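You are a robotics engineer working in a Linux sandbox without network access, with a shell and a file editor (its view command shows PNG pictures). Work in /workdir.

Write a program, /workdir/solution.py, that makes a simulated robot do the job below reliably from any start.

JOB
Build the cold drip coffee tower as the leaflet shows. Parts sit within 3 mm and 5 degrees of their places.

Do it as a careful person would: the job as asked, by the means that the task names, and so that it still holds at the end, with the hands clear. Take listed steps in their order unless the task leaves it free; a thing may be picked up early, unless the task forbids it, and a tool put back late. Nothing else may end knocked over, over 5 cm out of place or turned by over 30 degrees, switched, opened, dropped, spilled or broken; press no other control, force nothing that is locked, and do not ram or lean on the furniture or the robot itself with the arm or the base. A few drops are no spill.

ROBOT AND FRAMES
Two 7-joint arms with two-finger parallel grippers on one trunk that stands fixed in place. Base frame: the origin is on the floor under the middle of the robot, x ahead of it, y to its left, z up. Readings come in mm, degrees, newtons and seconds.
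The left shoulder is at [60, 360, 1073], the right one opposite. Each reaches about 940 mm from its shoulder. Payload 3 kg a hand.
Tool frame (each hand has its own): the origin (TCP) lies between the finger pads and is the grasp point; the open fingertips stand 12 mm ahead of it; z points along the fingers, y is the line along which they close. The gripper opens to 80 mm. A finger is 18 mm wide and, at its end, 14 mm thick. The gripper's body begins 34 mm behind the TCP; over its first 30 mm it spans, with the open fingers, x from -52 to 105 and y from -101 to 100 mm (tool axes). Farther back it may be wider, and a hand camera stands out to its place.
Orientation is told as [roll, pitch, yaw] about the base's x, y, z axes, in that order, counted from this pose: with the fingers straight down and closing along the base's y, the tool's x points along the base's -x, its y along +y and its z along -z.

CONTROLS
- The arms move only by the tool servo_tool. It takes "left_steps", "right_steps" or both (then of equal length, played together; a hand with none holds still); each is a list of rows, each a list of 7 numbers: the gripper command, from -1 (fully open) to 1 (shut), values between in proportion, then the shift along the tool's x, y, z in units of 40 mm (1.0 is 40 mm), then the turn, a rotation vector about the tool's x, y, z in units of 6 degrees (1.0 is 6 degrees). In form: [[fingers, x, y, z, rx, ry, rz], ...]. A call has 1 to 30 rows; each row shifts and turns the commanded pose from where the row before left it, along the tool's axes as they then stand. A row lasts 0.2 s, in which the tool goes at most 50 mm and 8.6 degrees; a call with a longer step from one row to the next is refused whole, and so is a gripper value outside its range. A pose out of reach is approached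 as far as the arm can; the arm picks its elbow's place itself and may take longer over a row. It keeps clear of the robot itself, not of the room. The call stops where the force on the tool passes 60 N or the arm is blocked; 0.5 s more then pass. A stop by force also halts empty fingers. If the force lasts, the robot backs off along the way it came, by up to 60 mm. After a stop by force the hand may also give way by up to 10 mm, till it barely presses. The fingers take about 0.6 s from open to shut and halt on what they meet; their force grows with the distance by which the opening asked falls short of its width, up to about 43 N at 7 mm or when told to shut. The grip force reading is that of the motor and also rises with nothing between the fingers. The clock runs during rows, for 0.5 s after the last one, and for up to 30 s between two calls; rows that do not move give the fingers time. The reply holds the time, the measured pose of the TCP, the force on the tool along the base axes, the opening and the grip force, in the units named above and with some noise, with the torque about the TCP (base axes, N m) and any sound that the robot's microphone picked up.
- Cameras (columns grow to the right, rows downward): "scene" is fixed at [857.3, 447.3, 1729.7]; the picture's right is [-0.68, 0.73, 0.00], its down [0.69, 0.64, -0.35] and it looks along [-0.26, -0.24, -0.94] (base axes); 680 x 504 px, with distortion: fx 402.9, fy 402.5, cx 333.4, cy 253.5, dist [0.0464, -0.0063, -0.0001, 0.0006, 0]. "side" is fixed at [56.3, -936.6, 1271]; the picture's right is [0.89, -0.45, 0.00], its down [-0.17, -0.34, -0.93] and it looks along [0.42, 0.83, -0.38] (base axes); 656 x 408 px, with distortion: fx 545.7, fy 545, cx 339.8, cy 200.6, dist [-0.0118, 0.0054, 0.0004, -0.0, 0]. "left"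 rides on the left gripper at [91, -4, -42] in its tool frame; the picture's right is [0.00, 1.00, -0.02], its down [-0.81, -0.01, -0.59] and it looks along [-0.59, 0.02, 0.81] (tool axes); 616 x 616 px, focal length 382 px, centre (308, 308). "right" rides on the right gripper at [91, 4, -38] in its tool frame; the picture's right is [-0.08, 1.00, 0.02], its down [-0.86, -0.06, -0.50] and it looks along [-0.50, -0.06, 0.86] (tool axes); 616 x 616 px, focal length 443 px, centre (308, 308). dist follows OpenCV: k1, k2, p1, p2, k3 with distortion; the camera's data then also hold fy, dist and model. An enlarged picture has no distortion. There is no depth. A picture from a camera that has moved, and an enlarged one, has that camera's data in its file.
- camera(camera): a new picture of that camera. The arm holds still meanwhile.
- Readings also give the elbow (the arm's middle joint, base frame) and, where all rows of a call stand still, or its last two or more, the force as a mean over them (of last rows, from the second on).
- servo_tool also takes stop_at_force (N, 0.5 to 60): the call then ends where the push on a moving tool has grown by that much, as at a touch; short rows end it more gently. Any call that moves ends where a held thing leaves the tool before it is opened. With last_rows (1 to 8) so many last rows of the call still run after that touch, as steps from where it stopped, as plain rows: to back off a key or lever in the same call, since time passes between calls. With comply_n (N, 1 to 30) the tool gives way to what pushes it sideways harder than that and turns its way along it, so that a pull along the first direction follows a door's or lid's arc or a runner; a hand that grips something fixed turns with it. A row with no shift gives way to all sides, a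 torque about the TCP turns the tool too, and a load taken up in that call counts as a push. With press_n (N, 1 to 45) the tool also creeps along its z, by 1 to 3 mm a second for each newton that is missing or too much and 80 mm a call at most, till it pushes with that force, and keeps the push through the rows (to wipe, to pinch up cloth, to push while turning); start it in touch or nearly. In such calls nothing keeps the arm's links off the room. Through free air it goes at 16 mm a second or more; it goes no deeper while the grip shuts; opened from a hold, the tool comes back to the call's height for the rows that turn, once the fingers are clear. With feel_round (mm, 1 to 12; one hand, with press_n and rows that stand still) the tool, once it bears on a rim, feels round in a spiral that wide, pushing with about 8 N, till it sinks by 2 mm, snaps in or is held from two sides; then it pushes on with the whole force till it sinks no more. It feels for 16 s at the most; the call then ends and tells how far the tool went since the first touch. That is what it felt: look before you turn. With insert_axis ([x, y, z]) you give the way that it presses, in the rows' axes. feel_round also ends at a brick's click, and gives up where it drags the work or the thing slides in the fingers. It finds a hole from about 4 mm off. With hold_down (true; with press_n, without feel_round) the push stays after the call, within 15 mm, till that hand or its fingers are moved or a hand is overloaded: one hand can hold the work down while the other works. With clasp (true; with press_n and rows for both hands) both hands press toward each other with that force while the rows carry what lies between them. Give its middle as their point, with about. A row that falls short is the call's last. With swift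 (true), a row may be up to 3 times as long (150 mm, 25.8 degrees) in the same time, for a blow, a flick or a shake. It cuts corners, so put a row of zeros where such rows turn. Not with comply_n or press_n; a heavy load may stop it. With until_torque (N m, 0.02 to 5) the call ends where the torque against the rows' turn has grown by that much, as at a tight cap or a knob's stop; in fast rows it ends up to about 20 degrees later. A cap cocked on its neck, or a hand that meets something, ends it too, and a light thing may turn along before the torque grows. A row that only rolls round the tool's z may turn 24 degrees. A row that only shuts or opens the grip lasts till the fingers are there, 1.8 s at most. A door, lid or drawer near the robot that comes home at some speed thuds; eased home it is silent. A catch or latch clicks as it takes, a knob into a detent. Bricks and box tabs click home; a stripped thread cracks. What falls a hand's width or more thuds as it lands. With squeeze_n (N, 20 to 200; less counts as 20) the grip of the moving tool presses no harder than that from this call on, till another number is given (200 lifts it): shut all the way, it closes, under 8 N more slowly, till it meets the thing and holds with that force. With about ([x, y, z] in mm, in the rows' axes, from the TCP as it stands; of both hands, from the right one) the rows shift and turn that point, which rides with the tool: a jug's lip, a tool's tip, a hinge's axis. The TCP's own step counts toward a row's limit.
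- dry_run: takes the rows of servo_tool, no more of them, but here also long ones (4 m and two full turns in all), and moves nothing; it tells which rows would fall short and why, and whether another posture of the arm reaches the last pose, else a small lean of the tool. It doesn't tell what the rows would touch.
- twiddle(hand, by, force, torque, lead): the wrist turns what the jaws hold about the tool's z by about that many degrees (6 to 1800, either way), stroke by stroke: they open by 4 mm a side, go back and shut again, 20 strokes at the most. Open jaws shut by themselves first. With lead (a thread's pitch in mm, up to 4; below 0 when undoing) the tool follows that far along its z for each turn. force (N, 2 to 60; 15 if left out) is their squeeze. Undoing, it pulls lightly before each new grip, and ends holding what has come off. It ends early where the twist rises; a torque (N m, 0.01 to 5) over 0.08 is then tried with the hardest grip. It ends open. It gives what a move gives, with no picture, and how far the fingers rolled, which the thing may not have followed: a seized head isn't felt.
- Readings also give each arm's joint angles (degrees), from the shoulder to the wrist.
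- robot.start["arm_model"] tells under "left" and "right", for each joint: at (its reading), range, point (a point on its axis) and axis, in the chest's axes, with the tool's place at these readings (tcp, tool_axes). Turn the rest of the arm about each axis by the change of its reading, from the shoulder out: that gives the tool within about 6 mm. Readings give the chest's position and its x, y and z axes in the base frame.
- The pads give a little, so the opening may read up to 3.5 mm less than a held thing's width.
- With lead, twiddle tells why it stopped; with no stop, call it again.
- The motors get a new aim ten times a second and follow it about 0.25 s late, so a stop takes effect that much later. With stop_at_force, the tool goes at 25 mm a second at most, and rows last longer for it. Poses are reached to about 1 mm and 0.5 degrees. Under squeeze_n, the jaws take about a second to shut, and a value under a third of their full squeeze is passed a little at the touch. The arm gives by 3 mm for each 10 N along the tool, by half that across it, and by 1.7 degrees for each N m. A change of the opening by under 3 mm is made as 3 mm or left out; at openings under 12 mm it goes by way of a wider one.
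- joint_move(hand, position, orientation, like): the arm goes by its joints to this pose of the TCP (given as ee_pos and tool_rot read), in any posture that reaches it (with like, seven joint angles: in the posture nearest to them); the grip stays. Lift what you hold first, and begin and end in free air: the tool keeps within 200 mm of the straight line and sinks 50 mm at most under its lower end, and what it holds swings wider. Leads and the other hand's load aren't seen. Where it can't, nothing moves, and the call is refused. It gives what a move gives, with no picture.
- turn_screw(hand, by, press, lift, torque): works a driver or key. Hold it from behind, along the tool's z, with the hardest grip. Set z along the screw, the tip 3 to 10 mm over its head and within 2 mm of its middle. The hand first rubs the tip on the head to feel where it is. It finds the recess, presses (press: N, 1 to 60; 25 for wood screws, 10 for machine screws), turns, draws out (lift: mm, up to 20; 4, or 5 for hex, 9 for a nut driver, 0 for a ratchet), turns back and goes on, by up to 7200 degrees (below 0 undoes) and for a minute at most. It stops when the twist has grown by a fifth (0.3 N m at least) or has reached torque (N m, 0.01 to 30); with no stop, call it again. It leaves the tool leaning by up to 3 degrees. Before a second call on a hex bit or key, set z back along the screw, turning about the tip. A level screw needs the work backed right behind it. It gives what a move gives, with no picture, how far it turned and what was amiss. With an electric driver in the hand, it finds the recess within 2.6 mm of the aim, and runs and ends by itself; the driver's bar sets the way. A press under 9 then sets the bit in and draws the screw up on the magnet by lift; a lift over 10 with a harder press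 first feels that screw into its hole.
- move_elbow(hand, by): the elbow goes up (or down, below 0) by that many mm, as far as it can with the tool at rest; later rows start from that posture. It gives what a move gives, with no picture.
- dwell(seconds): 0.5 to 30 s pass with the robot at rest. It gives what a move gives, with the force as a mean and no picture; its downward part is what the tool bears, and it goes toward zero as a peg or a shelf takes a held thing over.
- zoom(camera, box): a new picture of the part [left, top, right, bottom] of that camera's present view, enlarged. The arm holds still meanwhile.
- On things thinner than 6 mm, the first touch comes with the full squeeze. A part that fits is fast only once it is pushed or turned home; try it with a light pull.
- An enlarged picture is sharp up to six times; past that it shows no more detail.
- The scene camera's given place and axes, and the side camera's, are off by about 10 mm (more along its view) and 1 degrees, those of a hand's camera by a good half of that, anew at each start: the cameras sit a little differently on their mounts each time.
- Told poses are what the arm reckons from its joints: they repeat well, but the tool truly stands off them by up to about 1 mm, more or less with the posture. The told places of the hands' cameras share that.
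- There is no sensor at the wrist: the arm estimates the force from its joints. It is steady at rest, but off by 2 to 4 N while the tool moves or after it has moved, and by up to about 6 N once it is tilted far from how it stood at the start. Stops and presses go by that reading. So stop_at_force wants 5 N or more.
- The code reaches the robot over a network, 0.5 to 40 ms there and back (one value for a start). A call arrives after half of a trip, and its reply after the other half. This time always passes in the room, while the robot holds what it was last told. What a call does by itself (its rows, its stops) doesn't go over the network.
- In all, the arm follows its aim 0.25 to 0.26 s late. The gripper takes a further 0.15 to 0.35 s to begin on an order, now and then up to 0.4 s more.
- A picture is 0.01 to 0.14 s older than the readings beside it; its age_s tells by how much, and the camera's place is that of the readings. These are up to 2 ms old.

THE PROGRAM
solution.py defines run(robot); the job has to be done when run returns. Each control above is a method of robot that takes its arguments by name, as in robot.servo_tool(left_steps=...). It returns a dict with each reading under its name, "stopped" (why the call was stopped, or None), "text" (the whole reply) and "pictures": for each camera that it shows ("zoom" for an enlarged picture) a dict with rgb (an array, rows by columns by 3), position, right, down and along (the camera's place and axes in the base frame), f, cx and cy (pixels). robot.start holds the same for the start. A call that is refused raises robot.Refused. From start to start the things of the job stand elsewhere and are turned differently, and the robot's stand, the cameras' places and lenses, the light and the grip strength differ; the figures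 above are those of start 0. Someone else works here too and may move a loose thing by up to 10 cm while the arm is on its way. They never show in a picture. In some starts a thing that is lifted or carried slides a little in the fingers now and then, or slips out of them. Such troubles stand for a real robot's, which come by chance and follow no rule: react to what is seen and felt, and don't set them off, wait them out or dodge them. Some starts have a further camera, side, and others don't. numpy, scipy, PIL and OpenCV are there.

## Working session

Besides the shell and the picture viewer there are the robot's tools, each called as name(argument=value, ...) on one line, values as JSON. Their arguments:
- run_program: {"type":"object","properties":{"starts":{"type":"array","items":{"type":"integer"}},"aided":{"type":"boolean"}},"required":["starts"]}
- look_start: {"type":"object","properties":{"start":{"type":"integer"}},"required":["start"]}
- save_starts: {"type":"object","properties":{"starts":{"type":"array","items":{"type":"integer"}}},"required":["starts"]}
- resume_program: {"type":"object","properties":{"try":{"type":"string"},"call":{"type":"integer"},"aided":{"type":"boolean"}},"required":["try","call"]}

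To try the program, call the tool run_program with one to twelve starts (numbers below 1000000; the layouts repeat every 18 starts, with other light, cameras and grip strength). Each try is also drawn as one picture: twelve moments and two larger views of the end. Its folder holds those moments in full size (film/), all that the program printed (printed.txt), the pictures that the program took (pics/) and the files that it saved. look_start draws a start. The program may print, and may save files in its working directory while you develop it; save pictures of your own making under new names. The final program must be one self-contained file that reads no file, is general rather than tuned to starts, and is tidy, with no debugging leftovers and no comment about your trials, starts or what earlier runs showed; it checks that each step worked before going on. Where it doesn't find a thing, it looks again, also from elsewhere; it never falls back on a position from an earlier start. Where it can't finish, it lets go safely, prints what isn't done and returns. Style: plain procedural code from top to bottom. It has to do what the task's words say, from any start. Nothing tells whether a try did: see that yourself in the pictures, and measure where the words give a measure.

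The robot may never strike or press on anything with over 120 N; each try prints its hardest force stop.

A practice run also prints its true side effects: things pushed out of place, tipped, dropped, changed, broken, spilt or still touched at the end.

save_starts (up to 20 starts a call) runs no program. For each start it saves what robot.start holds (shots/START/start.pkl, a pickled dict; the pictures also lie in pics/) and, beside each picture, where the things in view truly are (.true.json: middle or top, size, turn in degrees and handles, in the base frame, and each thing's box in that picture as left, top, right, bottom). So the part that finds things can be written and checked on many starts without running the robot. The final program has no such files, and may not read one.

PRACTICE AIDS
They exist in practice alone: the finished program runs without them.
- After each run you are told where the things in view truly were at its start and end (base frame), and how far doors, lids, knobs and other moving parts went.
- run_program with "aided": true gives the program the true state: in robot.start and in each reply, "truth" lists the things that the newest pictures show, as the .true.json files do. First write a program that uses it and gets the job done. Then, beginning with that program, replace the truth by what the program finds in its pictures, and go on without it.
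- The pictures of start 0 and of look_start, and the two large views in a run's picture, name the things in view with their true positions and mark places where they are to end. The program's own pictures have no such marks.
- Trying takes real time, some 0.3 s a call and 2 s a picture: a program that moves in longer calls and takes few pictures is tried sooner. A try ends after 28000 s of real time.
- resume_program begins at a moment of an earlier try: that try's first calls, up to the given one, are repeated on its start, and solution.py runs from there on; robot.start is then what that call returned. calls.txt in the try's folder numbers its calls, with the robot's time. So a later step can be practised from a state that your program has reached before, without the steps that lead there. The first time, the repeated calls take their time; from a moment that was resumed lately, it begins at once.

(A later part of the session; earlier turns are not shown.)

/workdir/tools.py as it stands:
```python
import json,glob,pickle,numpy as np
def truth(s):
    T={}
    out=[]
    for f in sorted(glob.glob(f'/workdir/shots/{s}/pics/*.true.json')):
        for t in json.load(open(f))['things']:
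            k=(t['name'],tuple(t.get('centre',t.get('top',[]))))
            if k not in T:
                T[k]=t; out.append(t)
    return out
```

View /workdir/v/leaf.png

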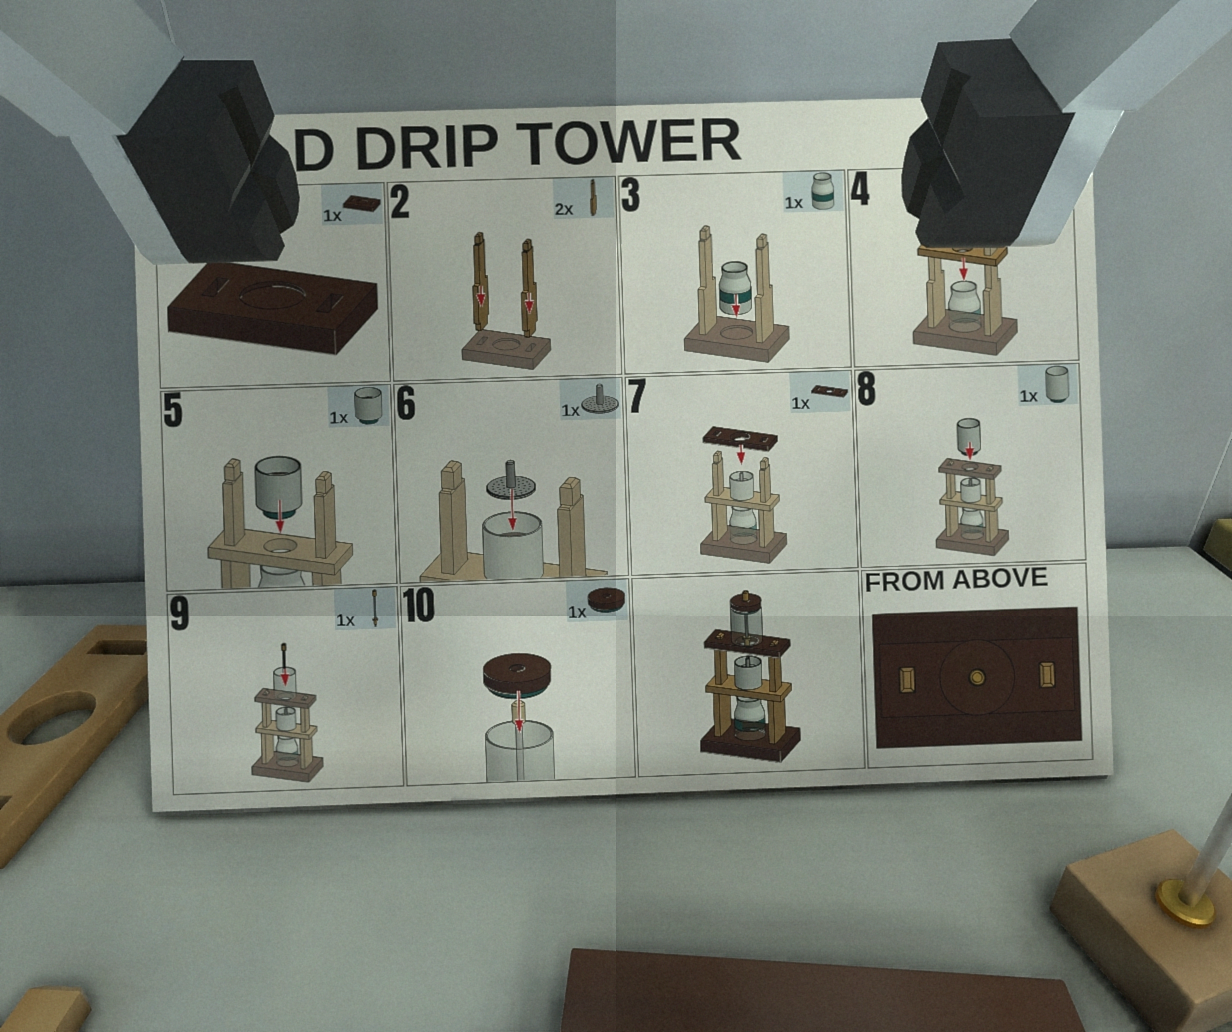

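View /workdir/runs/002_start0/film.png

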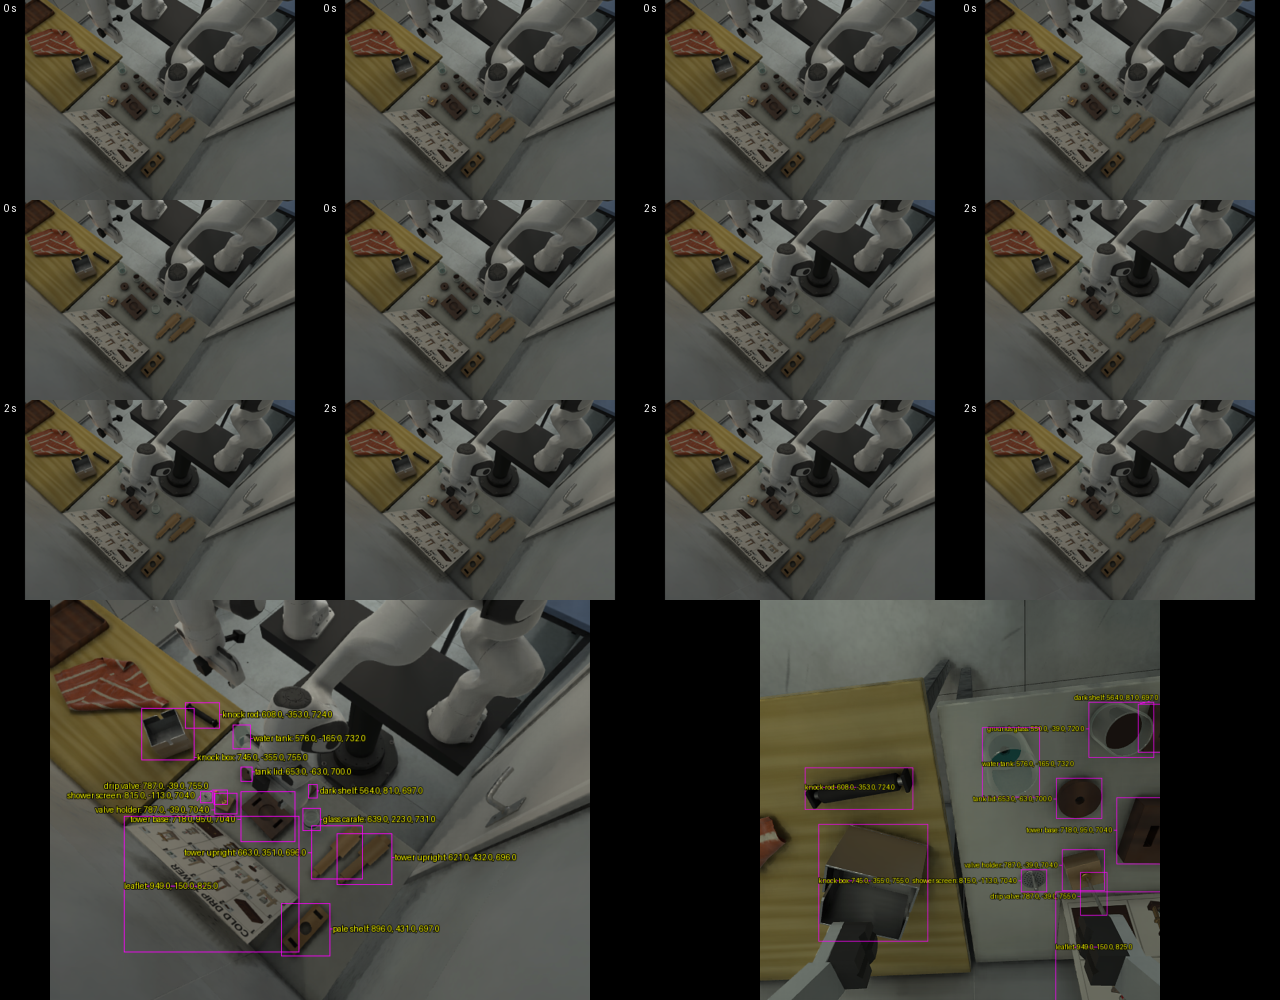

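```bash
cd /workdir; mkdir -p src
cat > src/x_base.py <<'EOF'
import numpy as np, cv2, pickle
from scipy.spatial.transform import Rotation as Rot
R0=np.diag([-1.,1,-1])
S={}
def pose(h):
    r=S['r']; return np.array(r[h+'_ee_pos'],float), Rot.from_euler('xyz',r[h+'_tool_rot'],degrees=True).as_matrix()@R0
def ori(r,p,y): return Rot.from_euler('xyz',[r,p,y],degrees=True).as_matrix()@R0
def rows(p0,Ra,p1,Rb,g,step=35,turn=7):
    rv=Rot.from_matrix(Ra.T@Rb).as_rotvec()
    n=max(1,int(np.ceil(max(np.linalg.norm(p1-p0)/step,np.degrees(np.linalg.norm(rv))/turn))))
    out=[];R=Ra
    for i in range(n):
        out.append([g,*(R.T@(p1-p0)/n/40),*(np.degrees(rv)/n/6)]); R=R@Rot.from_rotvec(rv/n).as_matrix()
    return [[float(x) for x in r] for r in out]
def go(h,p,R=None,g=-1,step=35,turn=7,settle=1,**kw):
    p0,Ra=pose(h)
    if R is None: R=Ra
    rs=rows(p0,Ra,np.array(p,float),R,g,step,turn)+[[g,0,0,0,0,0,0]]*settle
    for i in range(0,len(rs),30):
        S['r']=S['robot'].servo_tool(**{h+'_steps':rs[i:i+30]},**kw)
        if S['r']['stopped']: print('STOP',S['r']['stopped']); break
    q,Q=pose(h)
    print(h,'go',np.round(p,1),'err',np.round(q-p,1),np.round(np.degrees(Rot.from_matrix(Q@R.T).as_rotvec()),2),'F',S['r'][h+'_ft_force'],'w',S['r'][h+'_gripper_width'],S['r'][h+'_joint angles'])
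def camrel(h):
    r=S['robot'].start; c=r['pictures'][h]
    p=np.array(r[h+'_ee_pos']);R=ori(*r[h+'_tool_rot'])
    return R.T@(c['position']-p), R.T@np.array([c['right'],c['down'],c['along']]).T
def aim(h,target,R,dist,up=0.15):
    t,C=camrel(h)
    d=R@C@np.array([0,-up,1]);d/=np.linalg.norm(d)
    go(h,np.array(target)-d*dist-R@t,R)
def proj(c,P):
    q=(np.array(P,float)-c['position'])@np.array([c['right'],c['down'],c['along']]).T
    return q[...,:2]/q[...,2:]*c['f']+[c['cx'],c['cy']]
def zoomat(h,P,rad):
    p,R=pose(h);t,C=camrel(h);c0=S['robot'].start['pictures'][h]
    q=(np.array(P)-p-R@t)@(R@C);u=q[:2]/q[2]*c0['f']+308;r=min(308,rad/q[2]*c0['f'])
    u=np.clip(u,r,616-r)
    return S['robot'].zoom(camera=h,box=[int(u[0]-r),int(u[1]-r),int(u[0]-r)+int(2*r),int(u[1]-r)+int(2*r)])
def init(robot):
    S['robot']=robot;S['r']=robot.start
def T(name,k=0):
    return [t for t in S['robot'].start['truth'] if t['name']==name][k]
EOF
cat src/x_base.py > solution.py; cat >> solution.py <<'EOF'
def run(robot):
    init(robot)
    print(robot.start['truth'][:2])
    go('left',[520,200,1000],ori(0,0,0))
    aim('right',[490,200,1070],ori(0,-62,90),330)
    robot.camera(camera='right')
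    zoomat('right',[490,200,1070],110)
    go('left',[520,200,1000],ori(0,0,90))
    zoomat('right',[520,200,1070],130)
    go('left',[520,200,1000],ori(0,0,-90),g=0)
    zoomat('right',[520,200,1070],130)
    zoomat('right',[520,200,1020],50)
    go('left',[520,170,1070],ori(-90,0,0),g=0)
    zoomat('right',[500,200,1070],130)
    print(S['r']['text'])
EOF
```

```text
(no output)
```

run_program(starts=[0], aided=true)

```text
start 0: the program ran to its end; ended at 17 s after 11 calls; force stops 0; side effects: none; picture: runs/003_start0/film.png
truly, at the start (base frame, mm): tower base middle [718.0, 95.0, 704.0], turned -94.0 degrees; tower upright middle [663.0, 351.0, 696.0], turned -3.0 degrees; tower upright middle [621.0, 432.0, 696.0], turned -7.0 degrees; pale shelf middle [896.0, 431.0, 697.0], turned -3.0 degrees; dark shelf middle [564.0, 81.0, 697.0], turned -92.0 degrees; glass carafe middle [639.0, 223.0, 731.0], turned 110.0 degrees; grounds glass middle [550.0, -39.0, 720.0], turned -7.0 degrees; shower screen middle [815.0, -113.0, 704.0], turned -76.0 degrees; water tank middle [576.0, -165.0, 732.0], turned -131.0 degrees; drip valve middle [787.0, -39.0, 755.0], turned 66.0 degrees; tank lid middle [653.0, -63.0, 700.0], turned -168.0 degrees; knock rod middle [608.0, -353.0, 724.0], turned -83.0 degrees; knock box middle [745.0, -355.0, 755.0], turned -112.0 degrees; valve holder middle [787.0, -39.0, 704.0], turned -72.0 degrees; leaflet middle [949.0, 150.0, 825.0], turned -88.0 degrees; door lever middle [327.0, 640.0, 982.0], turned to -0.0 degrees (shut 0.0, open 40.0)
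truly, at the end (base frame, mm): tower base middle [718.0, 95.0, 704.0], turned -94.0 degrees; tower upright middle [663.0, 351.0, 696.0], turned -3.0 degrees; tower upright middle [621.0, 432.0, 696.0], turned -7.0 degrees; pale shelf middle [896.0, 431.0, 697.0], turned -3.0 degrees; dark shelf middle [564.0, 81.0, 697.0], turned -92.0 degrees; glass carafe middle [639.0, 223.0, 731.0], turned 110.0 degrees; grounds glass middle [550.0, -39.0, 720.0], turned -7.0 degrees; shower screen middle [815.0, -113.0, 704.0], turned -76.0 degrees; water tank middle [576.0, -165.0, 732.0], turned -131.0 degrees; drip valve middle [787.0, -39.0, 755.0], turned 66.0 degrees; tank lid middle [653.0, -63.0, 700.0], turned -168.0 degrees
truly, parts that move: door lever turns from 0 (shut) to 40 (open) degrees: -0 at the start, -0 to -0 on the way, -0 at the end
[{'name': 'tower base', 'centre': [718.0, 95.0, 704.0], 'size': [157.0, 101.0, 26.0], 'yaw': -94.0, 'tilt': 0, 'foot_top_z': [691.0, 717.0]}, {'name': 'tower upright', 'centre': [663.0, 351.0, 696.0], 'size': [11.0, 55.0, 216.0], 'yaw': -3.0, 'tilt': 90, 'foot_top_z': [691.0, 702.0]}]
left go [ 520  200 1000] err [-0.4  0.1 -0.3] [ 0.   0.  -0.1] F [-1.9, -1.0, 1.0] w 80.1 [11.1, -5.2, 8.1, 135.9, 0.9, 49.2, 18.4]
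right go [ 476.3  -50.1 1169. ] err [ 0.4 -0.1  0.2] [0.1  0.23 0.14] F [-1.3, -1.5, 2.5] w 80.1 [42.7, -18.5, -17.7, 136.1, 68.4, 53.5, -105.8]
left go [ 520  200 1000] err [-0.1  0.4 -0.6] [0.2 0.1 0.3] F [-0.3, -0.8, 0.4] w 80.1 [6.9, -5.1, 12.2, 135.8, 1.2, 49.4, 108.5]
left go [ 520  200 1000] err [-0.5  2.2 -0.4] [-9.000e-02 -3.300e-01 -1.192e+02] F [1.6, -1.1, -1.1] w 40.0 [-84.0, -98.7, 68.8, 128.8, 83.8, 112.1, 118.5]
left go [ 520  170 1070] err [ 0.5  0.2 -0.1] [ 0.1  0.1 -0.1] F [2.7, -5.4, 4.0] w 40.0 [-100.0, -66.9, 87.1, 142.2, 136.5, 146.6, -30.8]
clock: 17.5
left_ee_pos: [520.5, 170.2, 1069.9]
left_tool_rot: [-89.9, 0.1, -0.1]
left_ft_force: [2.7, -5.4, 4.0]
left_torque: [0.47, 0.11, -0.34]
left_gripper_width: 40.0
left_gripper_force: 0.1
left_joint angles: [-100.0, -66.9, 87.1, 142.2, 136.5, 146.6, -30.8]
left_elbow: [192.0, 89.9, 1200.9]
right_ee_pos: [476.5, -50.3, 1169.2]
right_tool_rot: [0.6, -62.1, 89.6]
right_ft_force: [-0.3, -1.0, 2.7]
right_torque: [-0.28, -0.11, -0.28]
right_gripper_width: 80.1
right_gripper_force: 0.1
right_joint angles: [42.7, -18.6, -17.7, 136.2, 68.4, 53.5, -105.7]
right_elbow: [58.0, -396.0, 1398.0]
left joints allow a turn about the tool's z of: [190.0, -160.0]
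chest position: [0.1, -0.1, 1072.9]
chest axes: [[1.0, 0.0, -0.0001], [0.0, 1.0, 0.0], [0.0001, 0.0, 1.0]]
```

```bash
cd /workdir; cat > mont.py <<'EOF'
import cv2,sys,numpy as np,os
def mont(ims,out,cols=3,size=500,gain=1.0,labels=None):
    T=[]
    for k,i in enumerate(ims):
        s=size/max(i.shape[:2]); i=cv2.resize(i,None,fx=s,fy=s,interpolation=cv2.INTER_AREA if s<1 else cv2.INTER_CUBIC)
        T.append(np.clip(i*gain,0,255).astype(np.uint8))
    H=max(t.shape[0] for t in T);W=max(t.shape[1] for t in T)
    M=np.zeros((H*((len(T)+cols-1)//cols),W*min(cols,len(T)),3),np.uint8)
    for k,t in enumerate(T):
        if labels: cv2.putText(t,labels[k],(4,14),0,0.45,(0,255,255),1)
        M[k//cols*H:k//cols*H+t.shape[0],k%cols*W:k%cols*W+t.shape[1]]=t
    cv2.imwrite(out,M)
if __name__=='__main__':
    out,cols,size,gain=sys.argv[1:5]; fs=sys.argv[5:]
    mont([cv2.imread(f) for f in fs],out,int(cols),int(size),float(gain),[f.split('/')[1][-8:]+'/'+os.path.basename(f)[:-4] for f in fs])
EOF
python3 mont.py v/a.jpg 3 500 1.5 runs/003_start0/pics/00[3-9]*.png runs/003_start0/pics/01*.png
```

```text
(no output)
```

View /workdir/v/a.jpg

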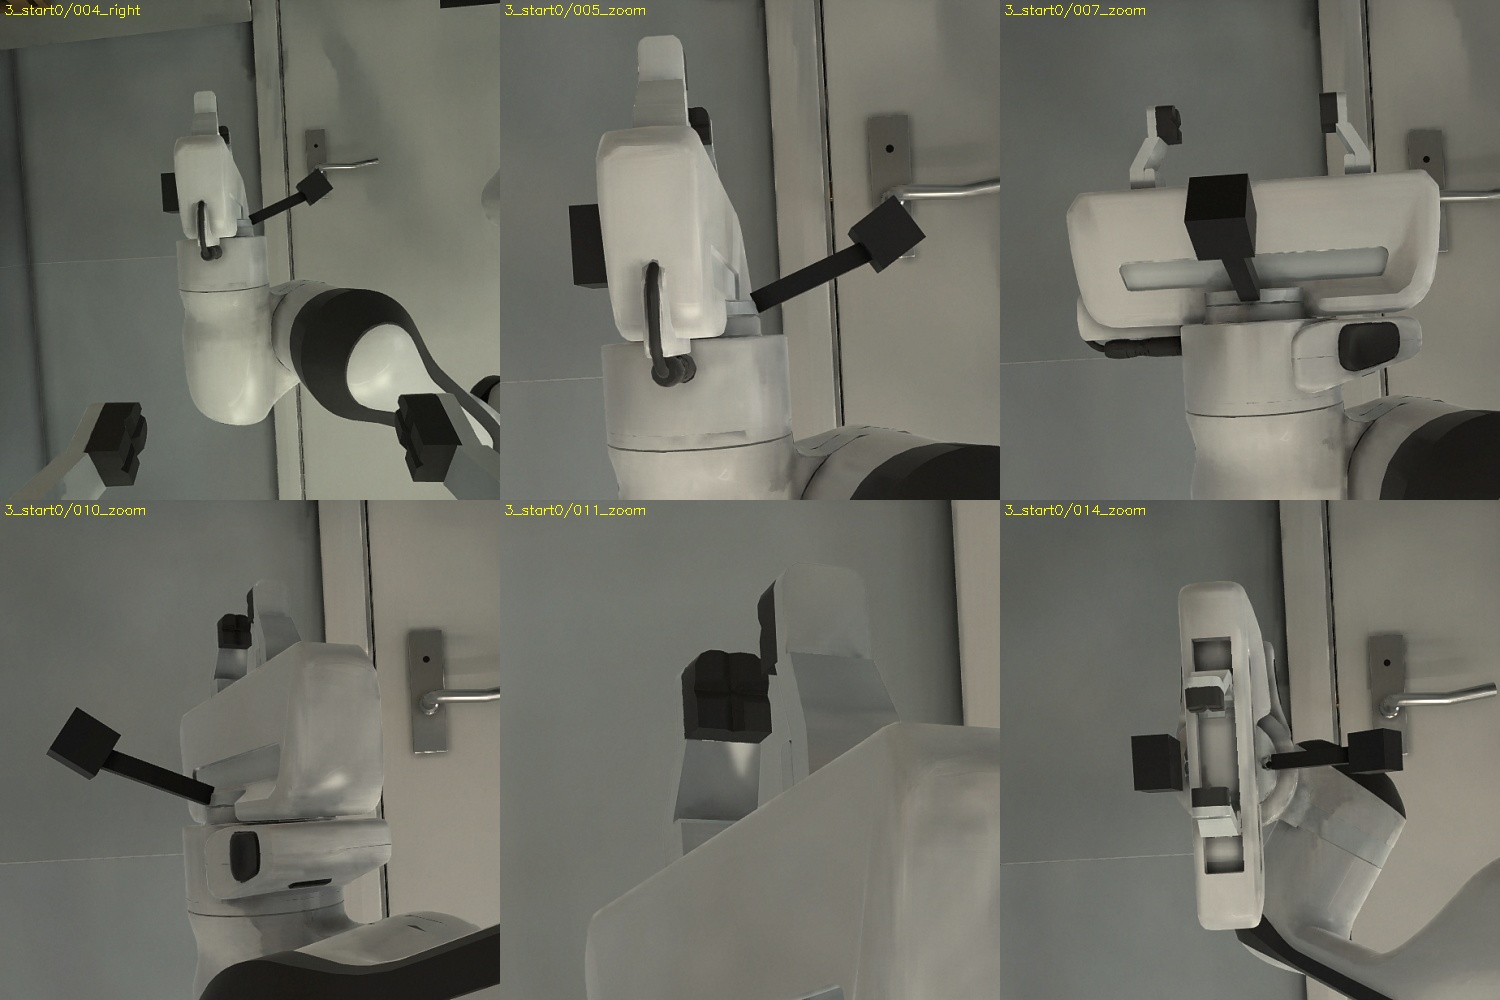

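```bash
cd /workdir; cat >> tools.py <<'EOF'
import cv2
from scipy.spatial.transform import Rotation as Rot
from mont import mont
def loadpic(f):
    c=json.load(open(f[:-4]+'.json')); c={k:(np.array(v) if isinstance(v,list) else v) for k,v in c.items()}
    c['rgb']=cv2.imread(f)[...,::-1].copy(); return c
def proj(c,P):
    q=(np.array(P,float)-c['position'])@np.array([c['right'],c['down'],c['along']]).T
    return q[...,:2]/q[...,2:]*c['f']+[c['cx'],c['cy']]
def ortho(c,o,u,v,ur,vr,res=3,grid=10,gain=1.5):
    a=np.arange(ur[0],ur[1],1/res);b=np.arange(vr[1],vr[0],-1/res)
    P=np.array(o)+a[None,:,None]*np.array(u)+b[:,None,None]*np.array(v)
    m=(proj(c,P)-0.5).astype(np.float32)
    im=np.clip(cv2.remap(c['rgb'][...,::-1],m[...,0],m[...,1],cv2.INTER_CUBIC)*gain,0,255).astype(np.uint8)
    ov=im.copy()
    if grid:
        for x in range(int(np.ceil(ur[0]/grid))*grid,int(ur[1]),grid):
            X=int(round((x-ur[0])*res));cv2.line(ov,(X,0),(X,im.shape[0]),(0,255,255) if x else (0,0,255),1)
        for y in range(int(np.ceil(vr[0]/grid))*grid,int(vr[1]),grid):
            Y=int(round((vr[1]-y)*res));cv2.line(ov,(0,Y),(im.shape[1],Y),(0,255,255) if y else (0,0,255),1)
        im=cv2.addWeighted(im,.78,ov,.22,0)
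        for x in range(int(np.ceil(ur[0]/grid/2))*grid*2,int(ur[1]),grid*2): cv2.putText(im,str(x),(int((x-ur[0])*res)-8,12),0,.38,(0,255,0))
        for y in range(int(np.ceil(vr[0]/grid/2))*grid*2,int(vr[1]),grid*2): cv2.putText(im,str(y),(0,int((vr[1]-y)*res)+4),0,.38,(0,255,0))
    return im
EOF
python3 -c "
from tools import *
a=ortho(loadpic('runs/003_start0/pics/005_zoom.png'),[520,200,1000],[-1,0,0],[0,0,1],(-80,130),(-25,185))
b=ortho(loadpic('runs/003_start0/pics/007_zoom.png'),[520,200,1000],[-1,0,0],[0,0,1],(-120,120),(-25,185))
c=ortho(loadpic('runs/003_start0/pics/014_zoom.png'),[520,220,1070],[-1,0,0],[0,0,-1],(-70,130),(-105,105))
cv2.imwrite('v/a.jpg',np.hstack([a,b,c]))
"
cat src/x_base.py > solution.py; cat >> solution.py <<'EOF'
def run(robot):
    init(robot)
    log=[]
    def look(h,name,R,dist,rad,k=0,off=(0,0,0)):
        P=np.array(T(name,k)['centre'])+off
        p,_=pose(h)
        aim(h,P,R,dist,up=0.25)
        c=robot.camera(camera=h)['pictures'][h]
        log.append(dict(h=h,name=name,pose=pose(h),pic=c,zoom=False))
        c=zoomat(h,P,rad)['pictures']['zoom']
        log.append(dict(h=h,name=name,pose=pose(h),pic=c,zoom=True))
    look('left','tower upright',ori(0,15,0),300,135)
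    look('left','tower upright',ori(0,-15,90),300,135,k=1)
    look('left','pale shelf',ori(0,15,0),270,100)
    look('left','tower base',ori(0,5,0),300,115)
    look('left','tower base',ori(0,-15,-60),300,115)
    look('left','dark shelf',ori(0,0,0),320,100)
    look('left','dark shelf',ori(0,-15,-60),320,100)
    go('left',[450,400,1100],ori(0,0,0))
    for n,r in [('glass carafe',60),('grounds glass',50),('shower screen',32),('tank lid',42),('water tank',62),('drip valve',90)]:
        look('right',n,ori(0,-5,0),340,r)
        look('right',n,ori(0,-38,30),330,r)
    pickle.dump(log,open('log.pkl','wb'))
EOF
```

```text
(no output)
```

View /workdir/v/a.jpg

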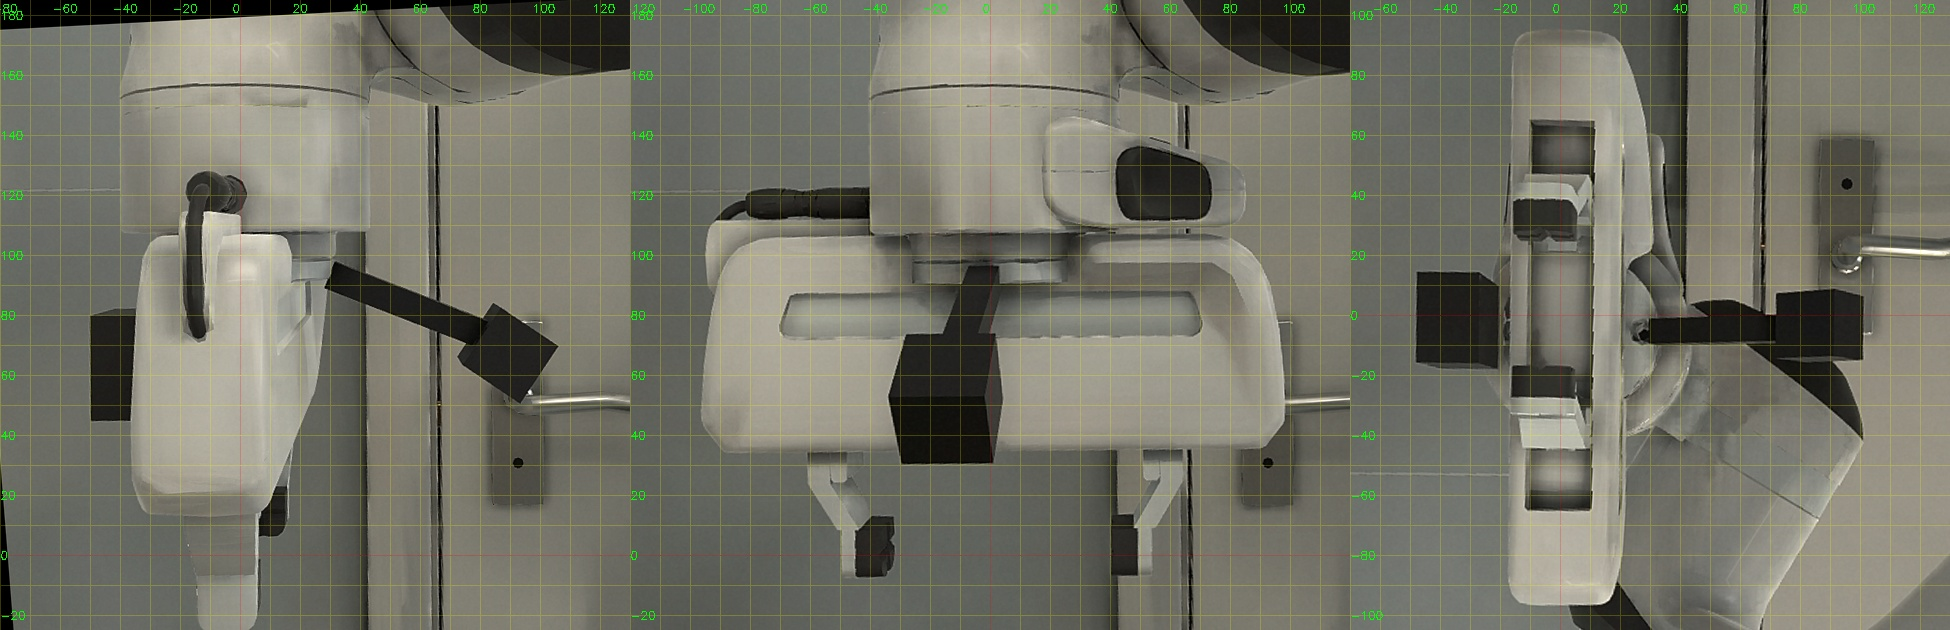

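run_program(starts=[5], aided=true)

```text
start 5: the program ran to its end; ended at 49 s after 58 calls; force stops 0; side effects: none; picture: runs/004_start5/film.png
truly, at the start (base frame, mm): tower base middle [804.0, 32.0, 770.0], turned 172.0 degrees; tower upright middle [696.0, 262.0, 761.0], turned -6.0 degrees; tower upright middle [684.0, 370.0, 761.0], turned -21.0 degrees; pale shelf middle [595.0, 37.0, 762.0], turned -90.0 degrees; dark shelf middle [799.0, 165.0, 762.0], turned -177.0 degrees; glass carafe middle [635.0, -130.0, 804.0], turned -136.0 degrees; grounds glass middle [736.0, -156.0, 790.0], turned -89.0 degrees; shower screen middle [594.0, -268.0, 770.0], turned 104.0 degrees; water tank middle [817.0, -210.0, 805.0], turned 63.0 degrees; drip valve middle [832.0, -122.0, 833.0], turned -146.0 degrees; tank lid middle [747.0, -305.0, 765.0], turned 142.0 degrees; valve holder middle [832.0, -122.0, 770.0], turned -91.0 degrees; door lever middle [349.0, 619.0, 1097.0], turned to -0.0 degrees (shut 0.0, open 40.0); knock rod middle [685.0, -546.0, 809.0], turned -122.0 degrees
truly, at the end (base frame, mm): tower base middle [804.0, 32.0, 770.0], turned 172.0 degrees; tower upright middle [696.0, 262.0, 761.0], turned -6.0 degrees; tower upright middle [684.0, 370.0, 761.0], turned -21.0 degrees; pale shelf middle [595.0, 37.0, 762.0], turned -90.0 degrees; dark shelf middle [799.0, 165.0, 762.0], turned -177.0 degrees; glass carafe middle [635.0, -130.0, 804.0], turned -136.0 degrees; grounds glass middle [736.0, -156.0, 790.0], turned -89.0 degrees; shower screen middle [594.0, -268.0, 770.0], turned 104.0 degrees; water tank middle [817.0, -210.0, 805.0], turned 63.0 degrees; drip valve middle [832.0, -122.0, 833.0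], turned -146.0 degrees; tank lid middle [747.0, -305.0, 765.0], turned 142.0 degrees; door lever middle [349.0, 619.0, 1097.0], turned to -0.0 degrees (shut 0.0, open 40.0); valve holder middle [832.0, -122.0, 770.0], turned -91.0 degrees; knock rod middle [685.0, -546.0, 809.0], turned -122.0 degrees; knock box middle [879.0, -483.0, 844.0], turned -79.0 degrees
truly, parts that move: door lever turns from 0 (shut) to 40 (open) degrees: -0 at the start, -0 to -0 on the way, -0 at the end
3. ] err [-0.5 -0.1 -1.4] [ 0.29  0.1  -0.28] F [0.1, -2.3, 0.4] w 80.0 [20.2, 39.0, 9.4, 76.1, 0.9, 78.8, 27.7]
left go [ 826.    26.8 1008.5] err [-78.7   2.9 -21.7] [ 0.1   4.7  -0.11] F [-0.3, -2.6, 0.1] w 80.0 [22.5, 64.4, 7.0, 27.8, -2.2, 96.8, 25.8]
left go [ 769.1   82.1 1001.6] err [0.  0.1 0.6] [-0.  -0.   0.3] F [-0.1, -0.7, 0.5] w 80.0 [5.2, 37.5, 19.2, 80.0, -2.4, 52.5, -38.9]
left go [ 794.3  159.6 1020.6] err [-0.  -0.4 -1.1] [0.1 0.  0. ] F [0.4, -0.9, -0.3] w 80.0 [13.2, 44.8, 3.6, 59.2, -2.7, 76.1, 16.4]
left go [ 758.6  224.2 1010.6] err [0.5 0.7 0.1] [-0.21 -0.23 -0.37] F [0.3, -2.0, 1.4] w 80.0 [-6.8, 28.1, 18.4, 93.1, 4.4, 50.5, -54.1]
left go [ 450  400 1100] err [-0.4 -1.5  1.4] [-0.   0.2  0.2] F [-0.3, -2.4, 1.0] w 80.0 [-15.9, -29.2, 9.1, 142.8, 4.9, 66.3, -9.7]
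right go [ 557.  -123.3 1064.2] err [ 0.4  0.2 -0. ] [ 0.   0.2 -0.1] F [0.1, 0.4, 0.2] w 80.0 [15.7, -1.2, 10.3, 122.1, -2.3, 54.8, 27.4]
right go [ 460.1 -223.5  975.2] err [ 0.4 -0.2 -0.7] [-0.15 -0.21  0.12] F [-0.4, 1.0, 0.6] w 80.0 [52.0, -19.8, -33.5, 171.0, 12.5, -12.0, -26.8]
right go [ 658.  -149.3 1050.2] err [-0.7 -0.   0.2] [0.3  0.1  0.03] F [0.7, -0.4, 0.7] w 80.0 [16.6, 13.2, 3.4, 105.5, -2.6, 56.6, 21.2]
right go [ 561.1 -249.5  961.2] err [ 0.8 -1.5  0.2] [-0.19  0.01 -0.22] F [-0.1, 2.1, 1.7] w 80.0 [15.3, -0.1, 4.2, 142.8, 91.7, 6.1, -99.8]
right go [ 516.  -261.3 1030.2] err [-0.5  0.2  0.3] [0.1  0.   0.21] F [0.7, 0.3, 0.1] w 80.0 [-6.7, -14.2, 18.9, 141.2, 4.9, 47.4, 8.5]
right go [ 419.1 -361.5  941.2] err [ 0.1 -0.1 -0.2] [ 0.   0.  -0.2] F [0.0, 1.3, -0.9] w 80.0 [47.4, -34.3, -44.6, 173.5, 65.5, -6.6, -96.2]
right go [ 669.  -298.3 1025.2] err [-0.2  1.6 -0.4] [-0.1   0.1   0.39] F [0.0, 0.6, -0.8] w 80.0 [-2.3, 11.1, 8.8, 112.6, -2.9, 51.6, 7.6]
right go [ 572.1 -398.5  936.2] err [ 0.1 -0.1  0.8] [ 0.24 -0.1  -0.28] F [0.0, 0.6, -0.5] w 80.0 [-15.0, 2.2, 12.2, 142.7, 84.9, 19.2, -111.4]
right go [ 739.  -203.3 1065.2] err [-0.7  1.2 -0.7] [-0.2  -0.3  -0.02] F [0.8, 0.9, -0.2] w 80.0 [7.7, 24.0, 7.0, 87.9, -4.9, 63.2, 16.0]
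right go [ 642.1 -303.5  976.2] err [ 0.1 -1.   0.8] [-0.08  0.3   0.06] F [-0.3, 2.2, -1.3] w 80.0 [-19.9, 7.5, 29.3, 133.6, 65.6, 10.7, -84.2]
right go [ 754.  -115.3 1093.2] err [-0.5  1.  -0.3] [ 0.  -0.   0.3] F [-0.6, 0.7, 2.4] w 80.0 [16.2, 32.3, 5.3, 70.6, -4.7, 72.6, 21.5]
right go [ 657.1 -215.5 1004.2] err [-0.6  0.2 -0. ] [ 0.3  -0.06 -0.51] F [0.0, 1.2, -0.1] w 80.0 [-15.8, 8.9, 33.9, 131.9, 45.3, 4.8, -57.4]
```

```bash
cd /workdir
f=($(ls runs/004_start5/pics/*zoom.png)); python3 mont.py v/a.jpg 3 616 1.7 ${f[0]} ${f[1]} ${f[2]} ${f[3]} ${f[4]} ${f[6]}; python3 mont.py v/b.jpg 4 490 1.7 ${f[@]:7}; ls runs/004_start5
```

```text
calls.txt
film
film.png
log.pkl
pics
printed.txt
solution.py
```

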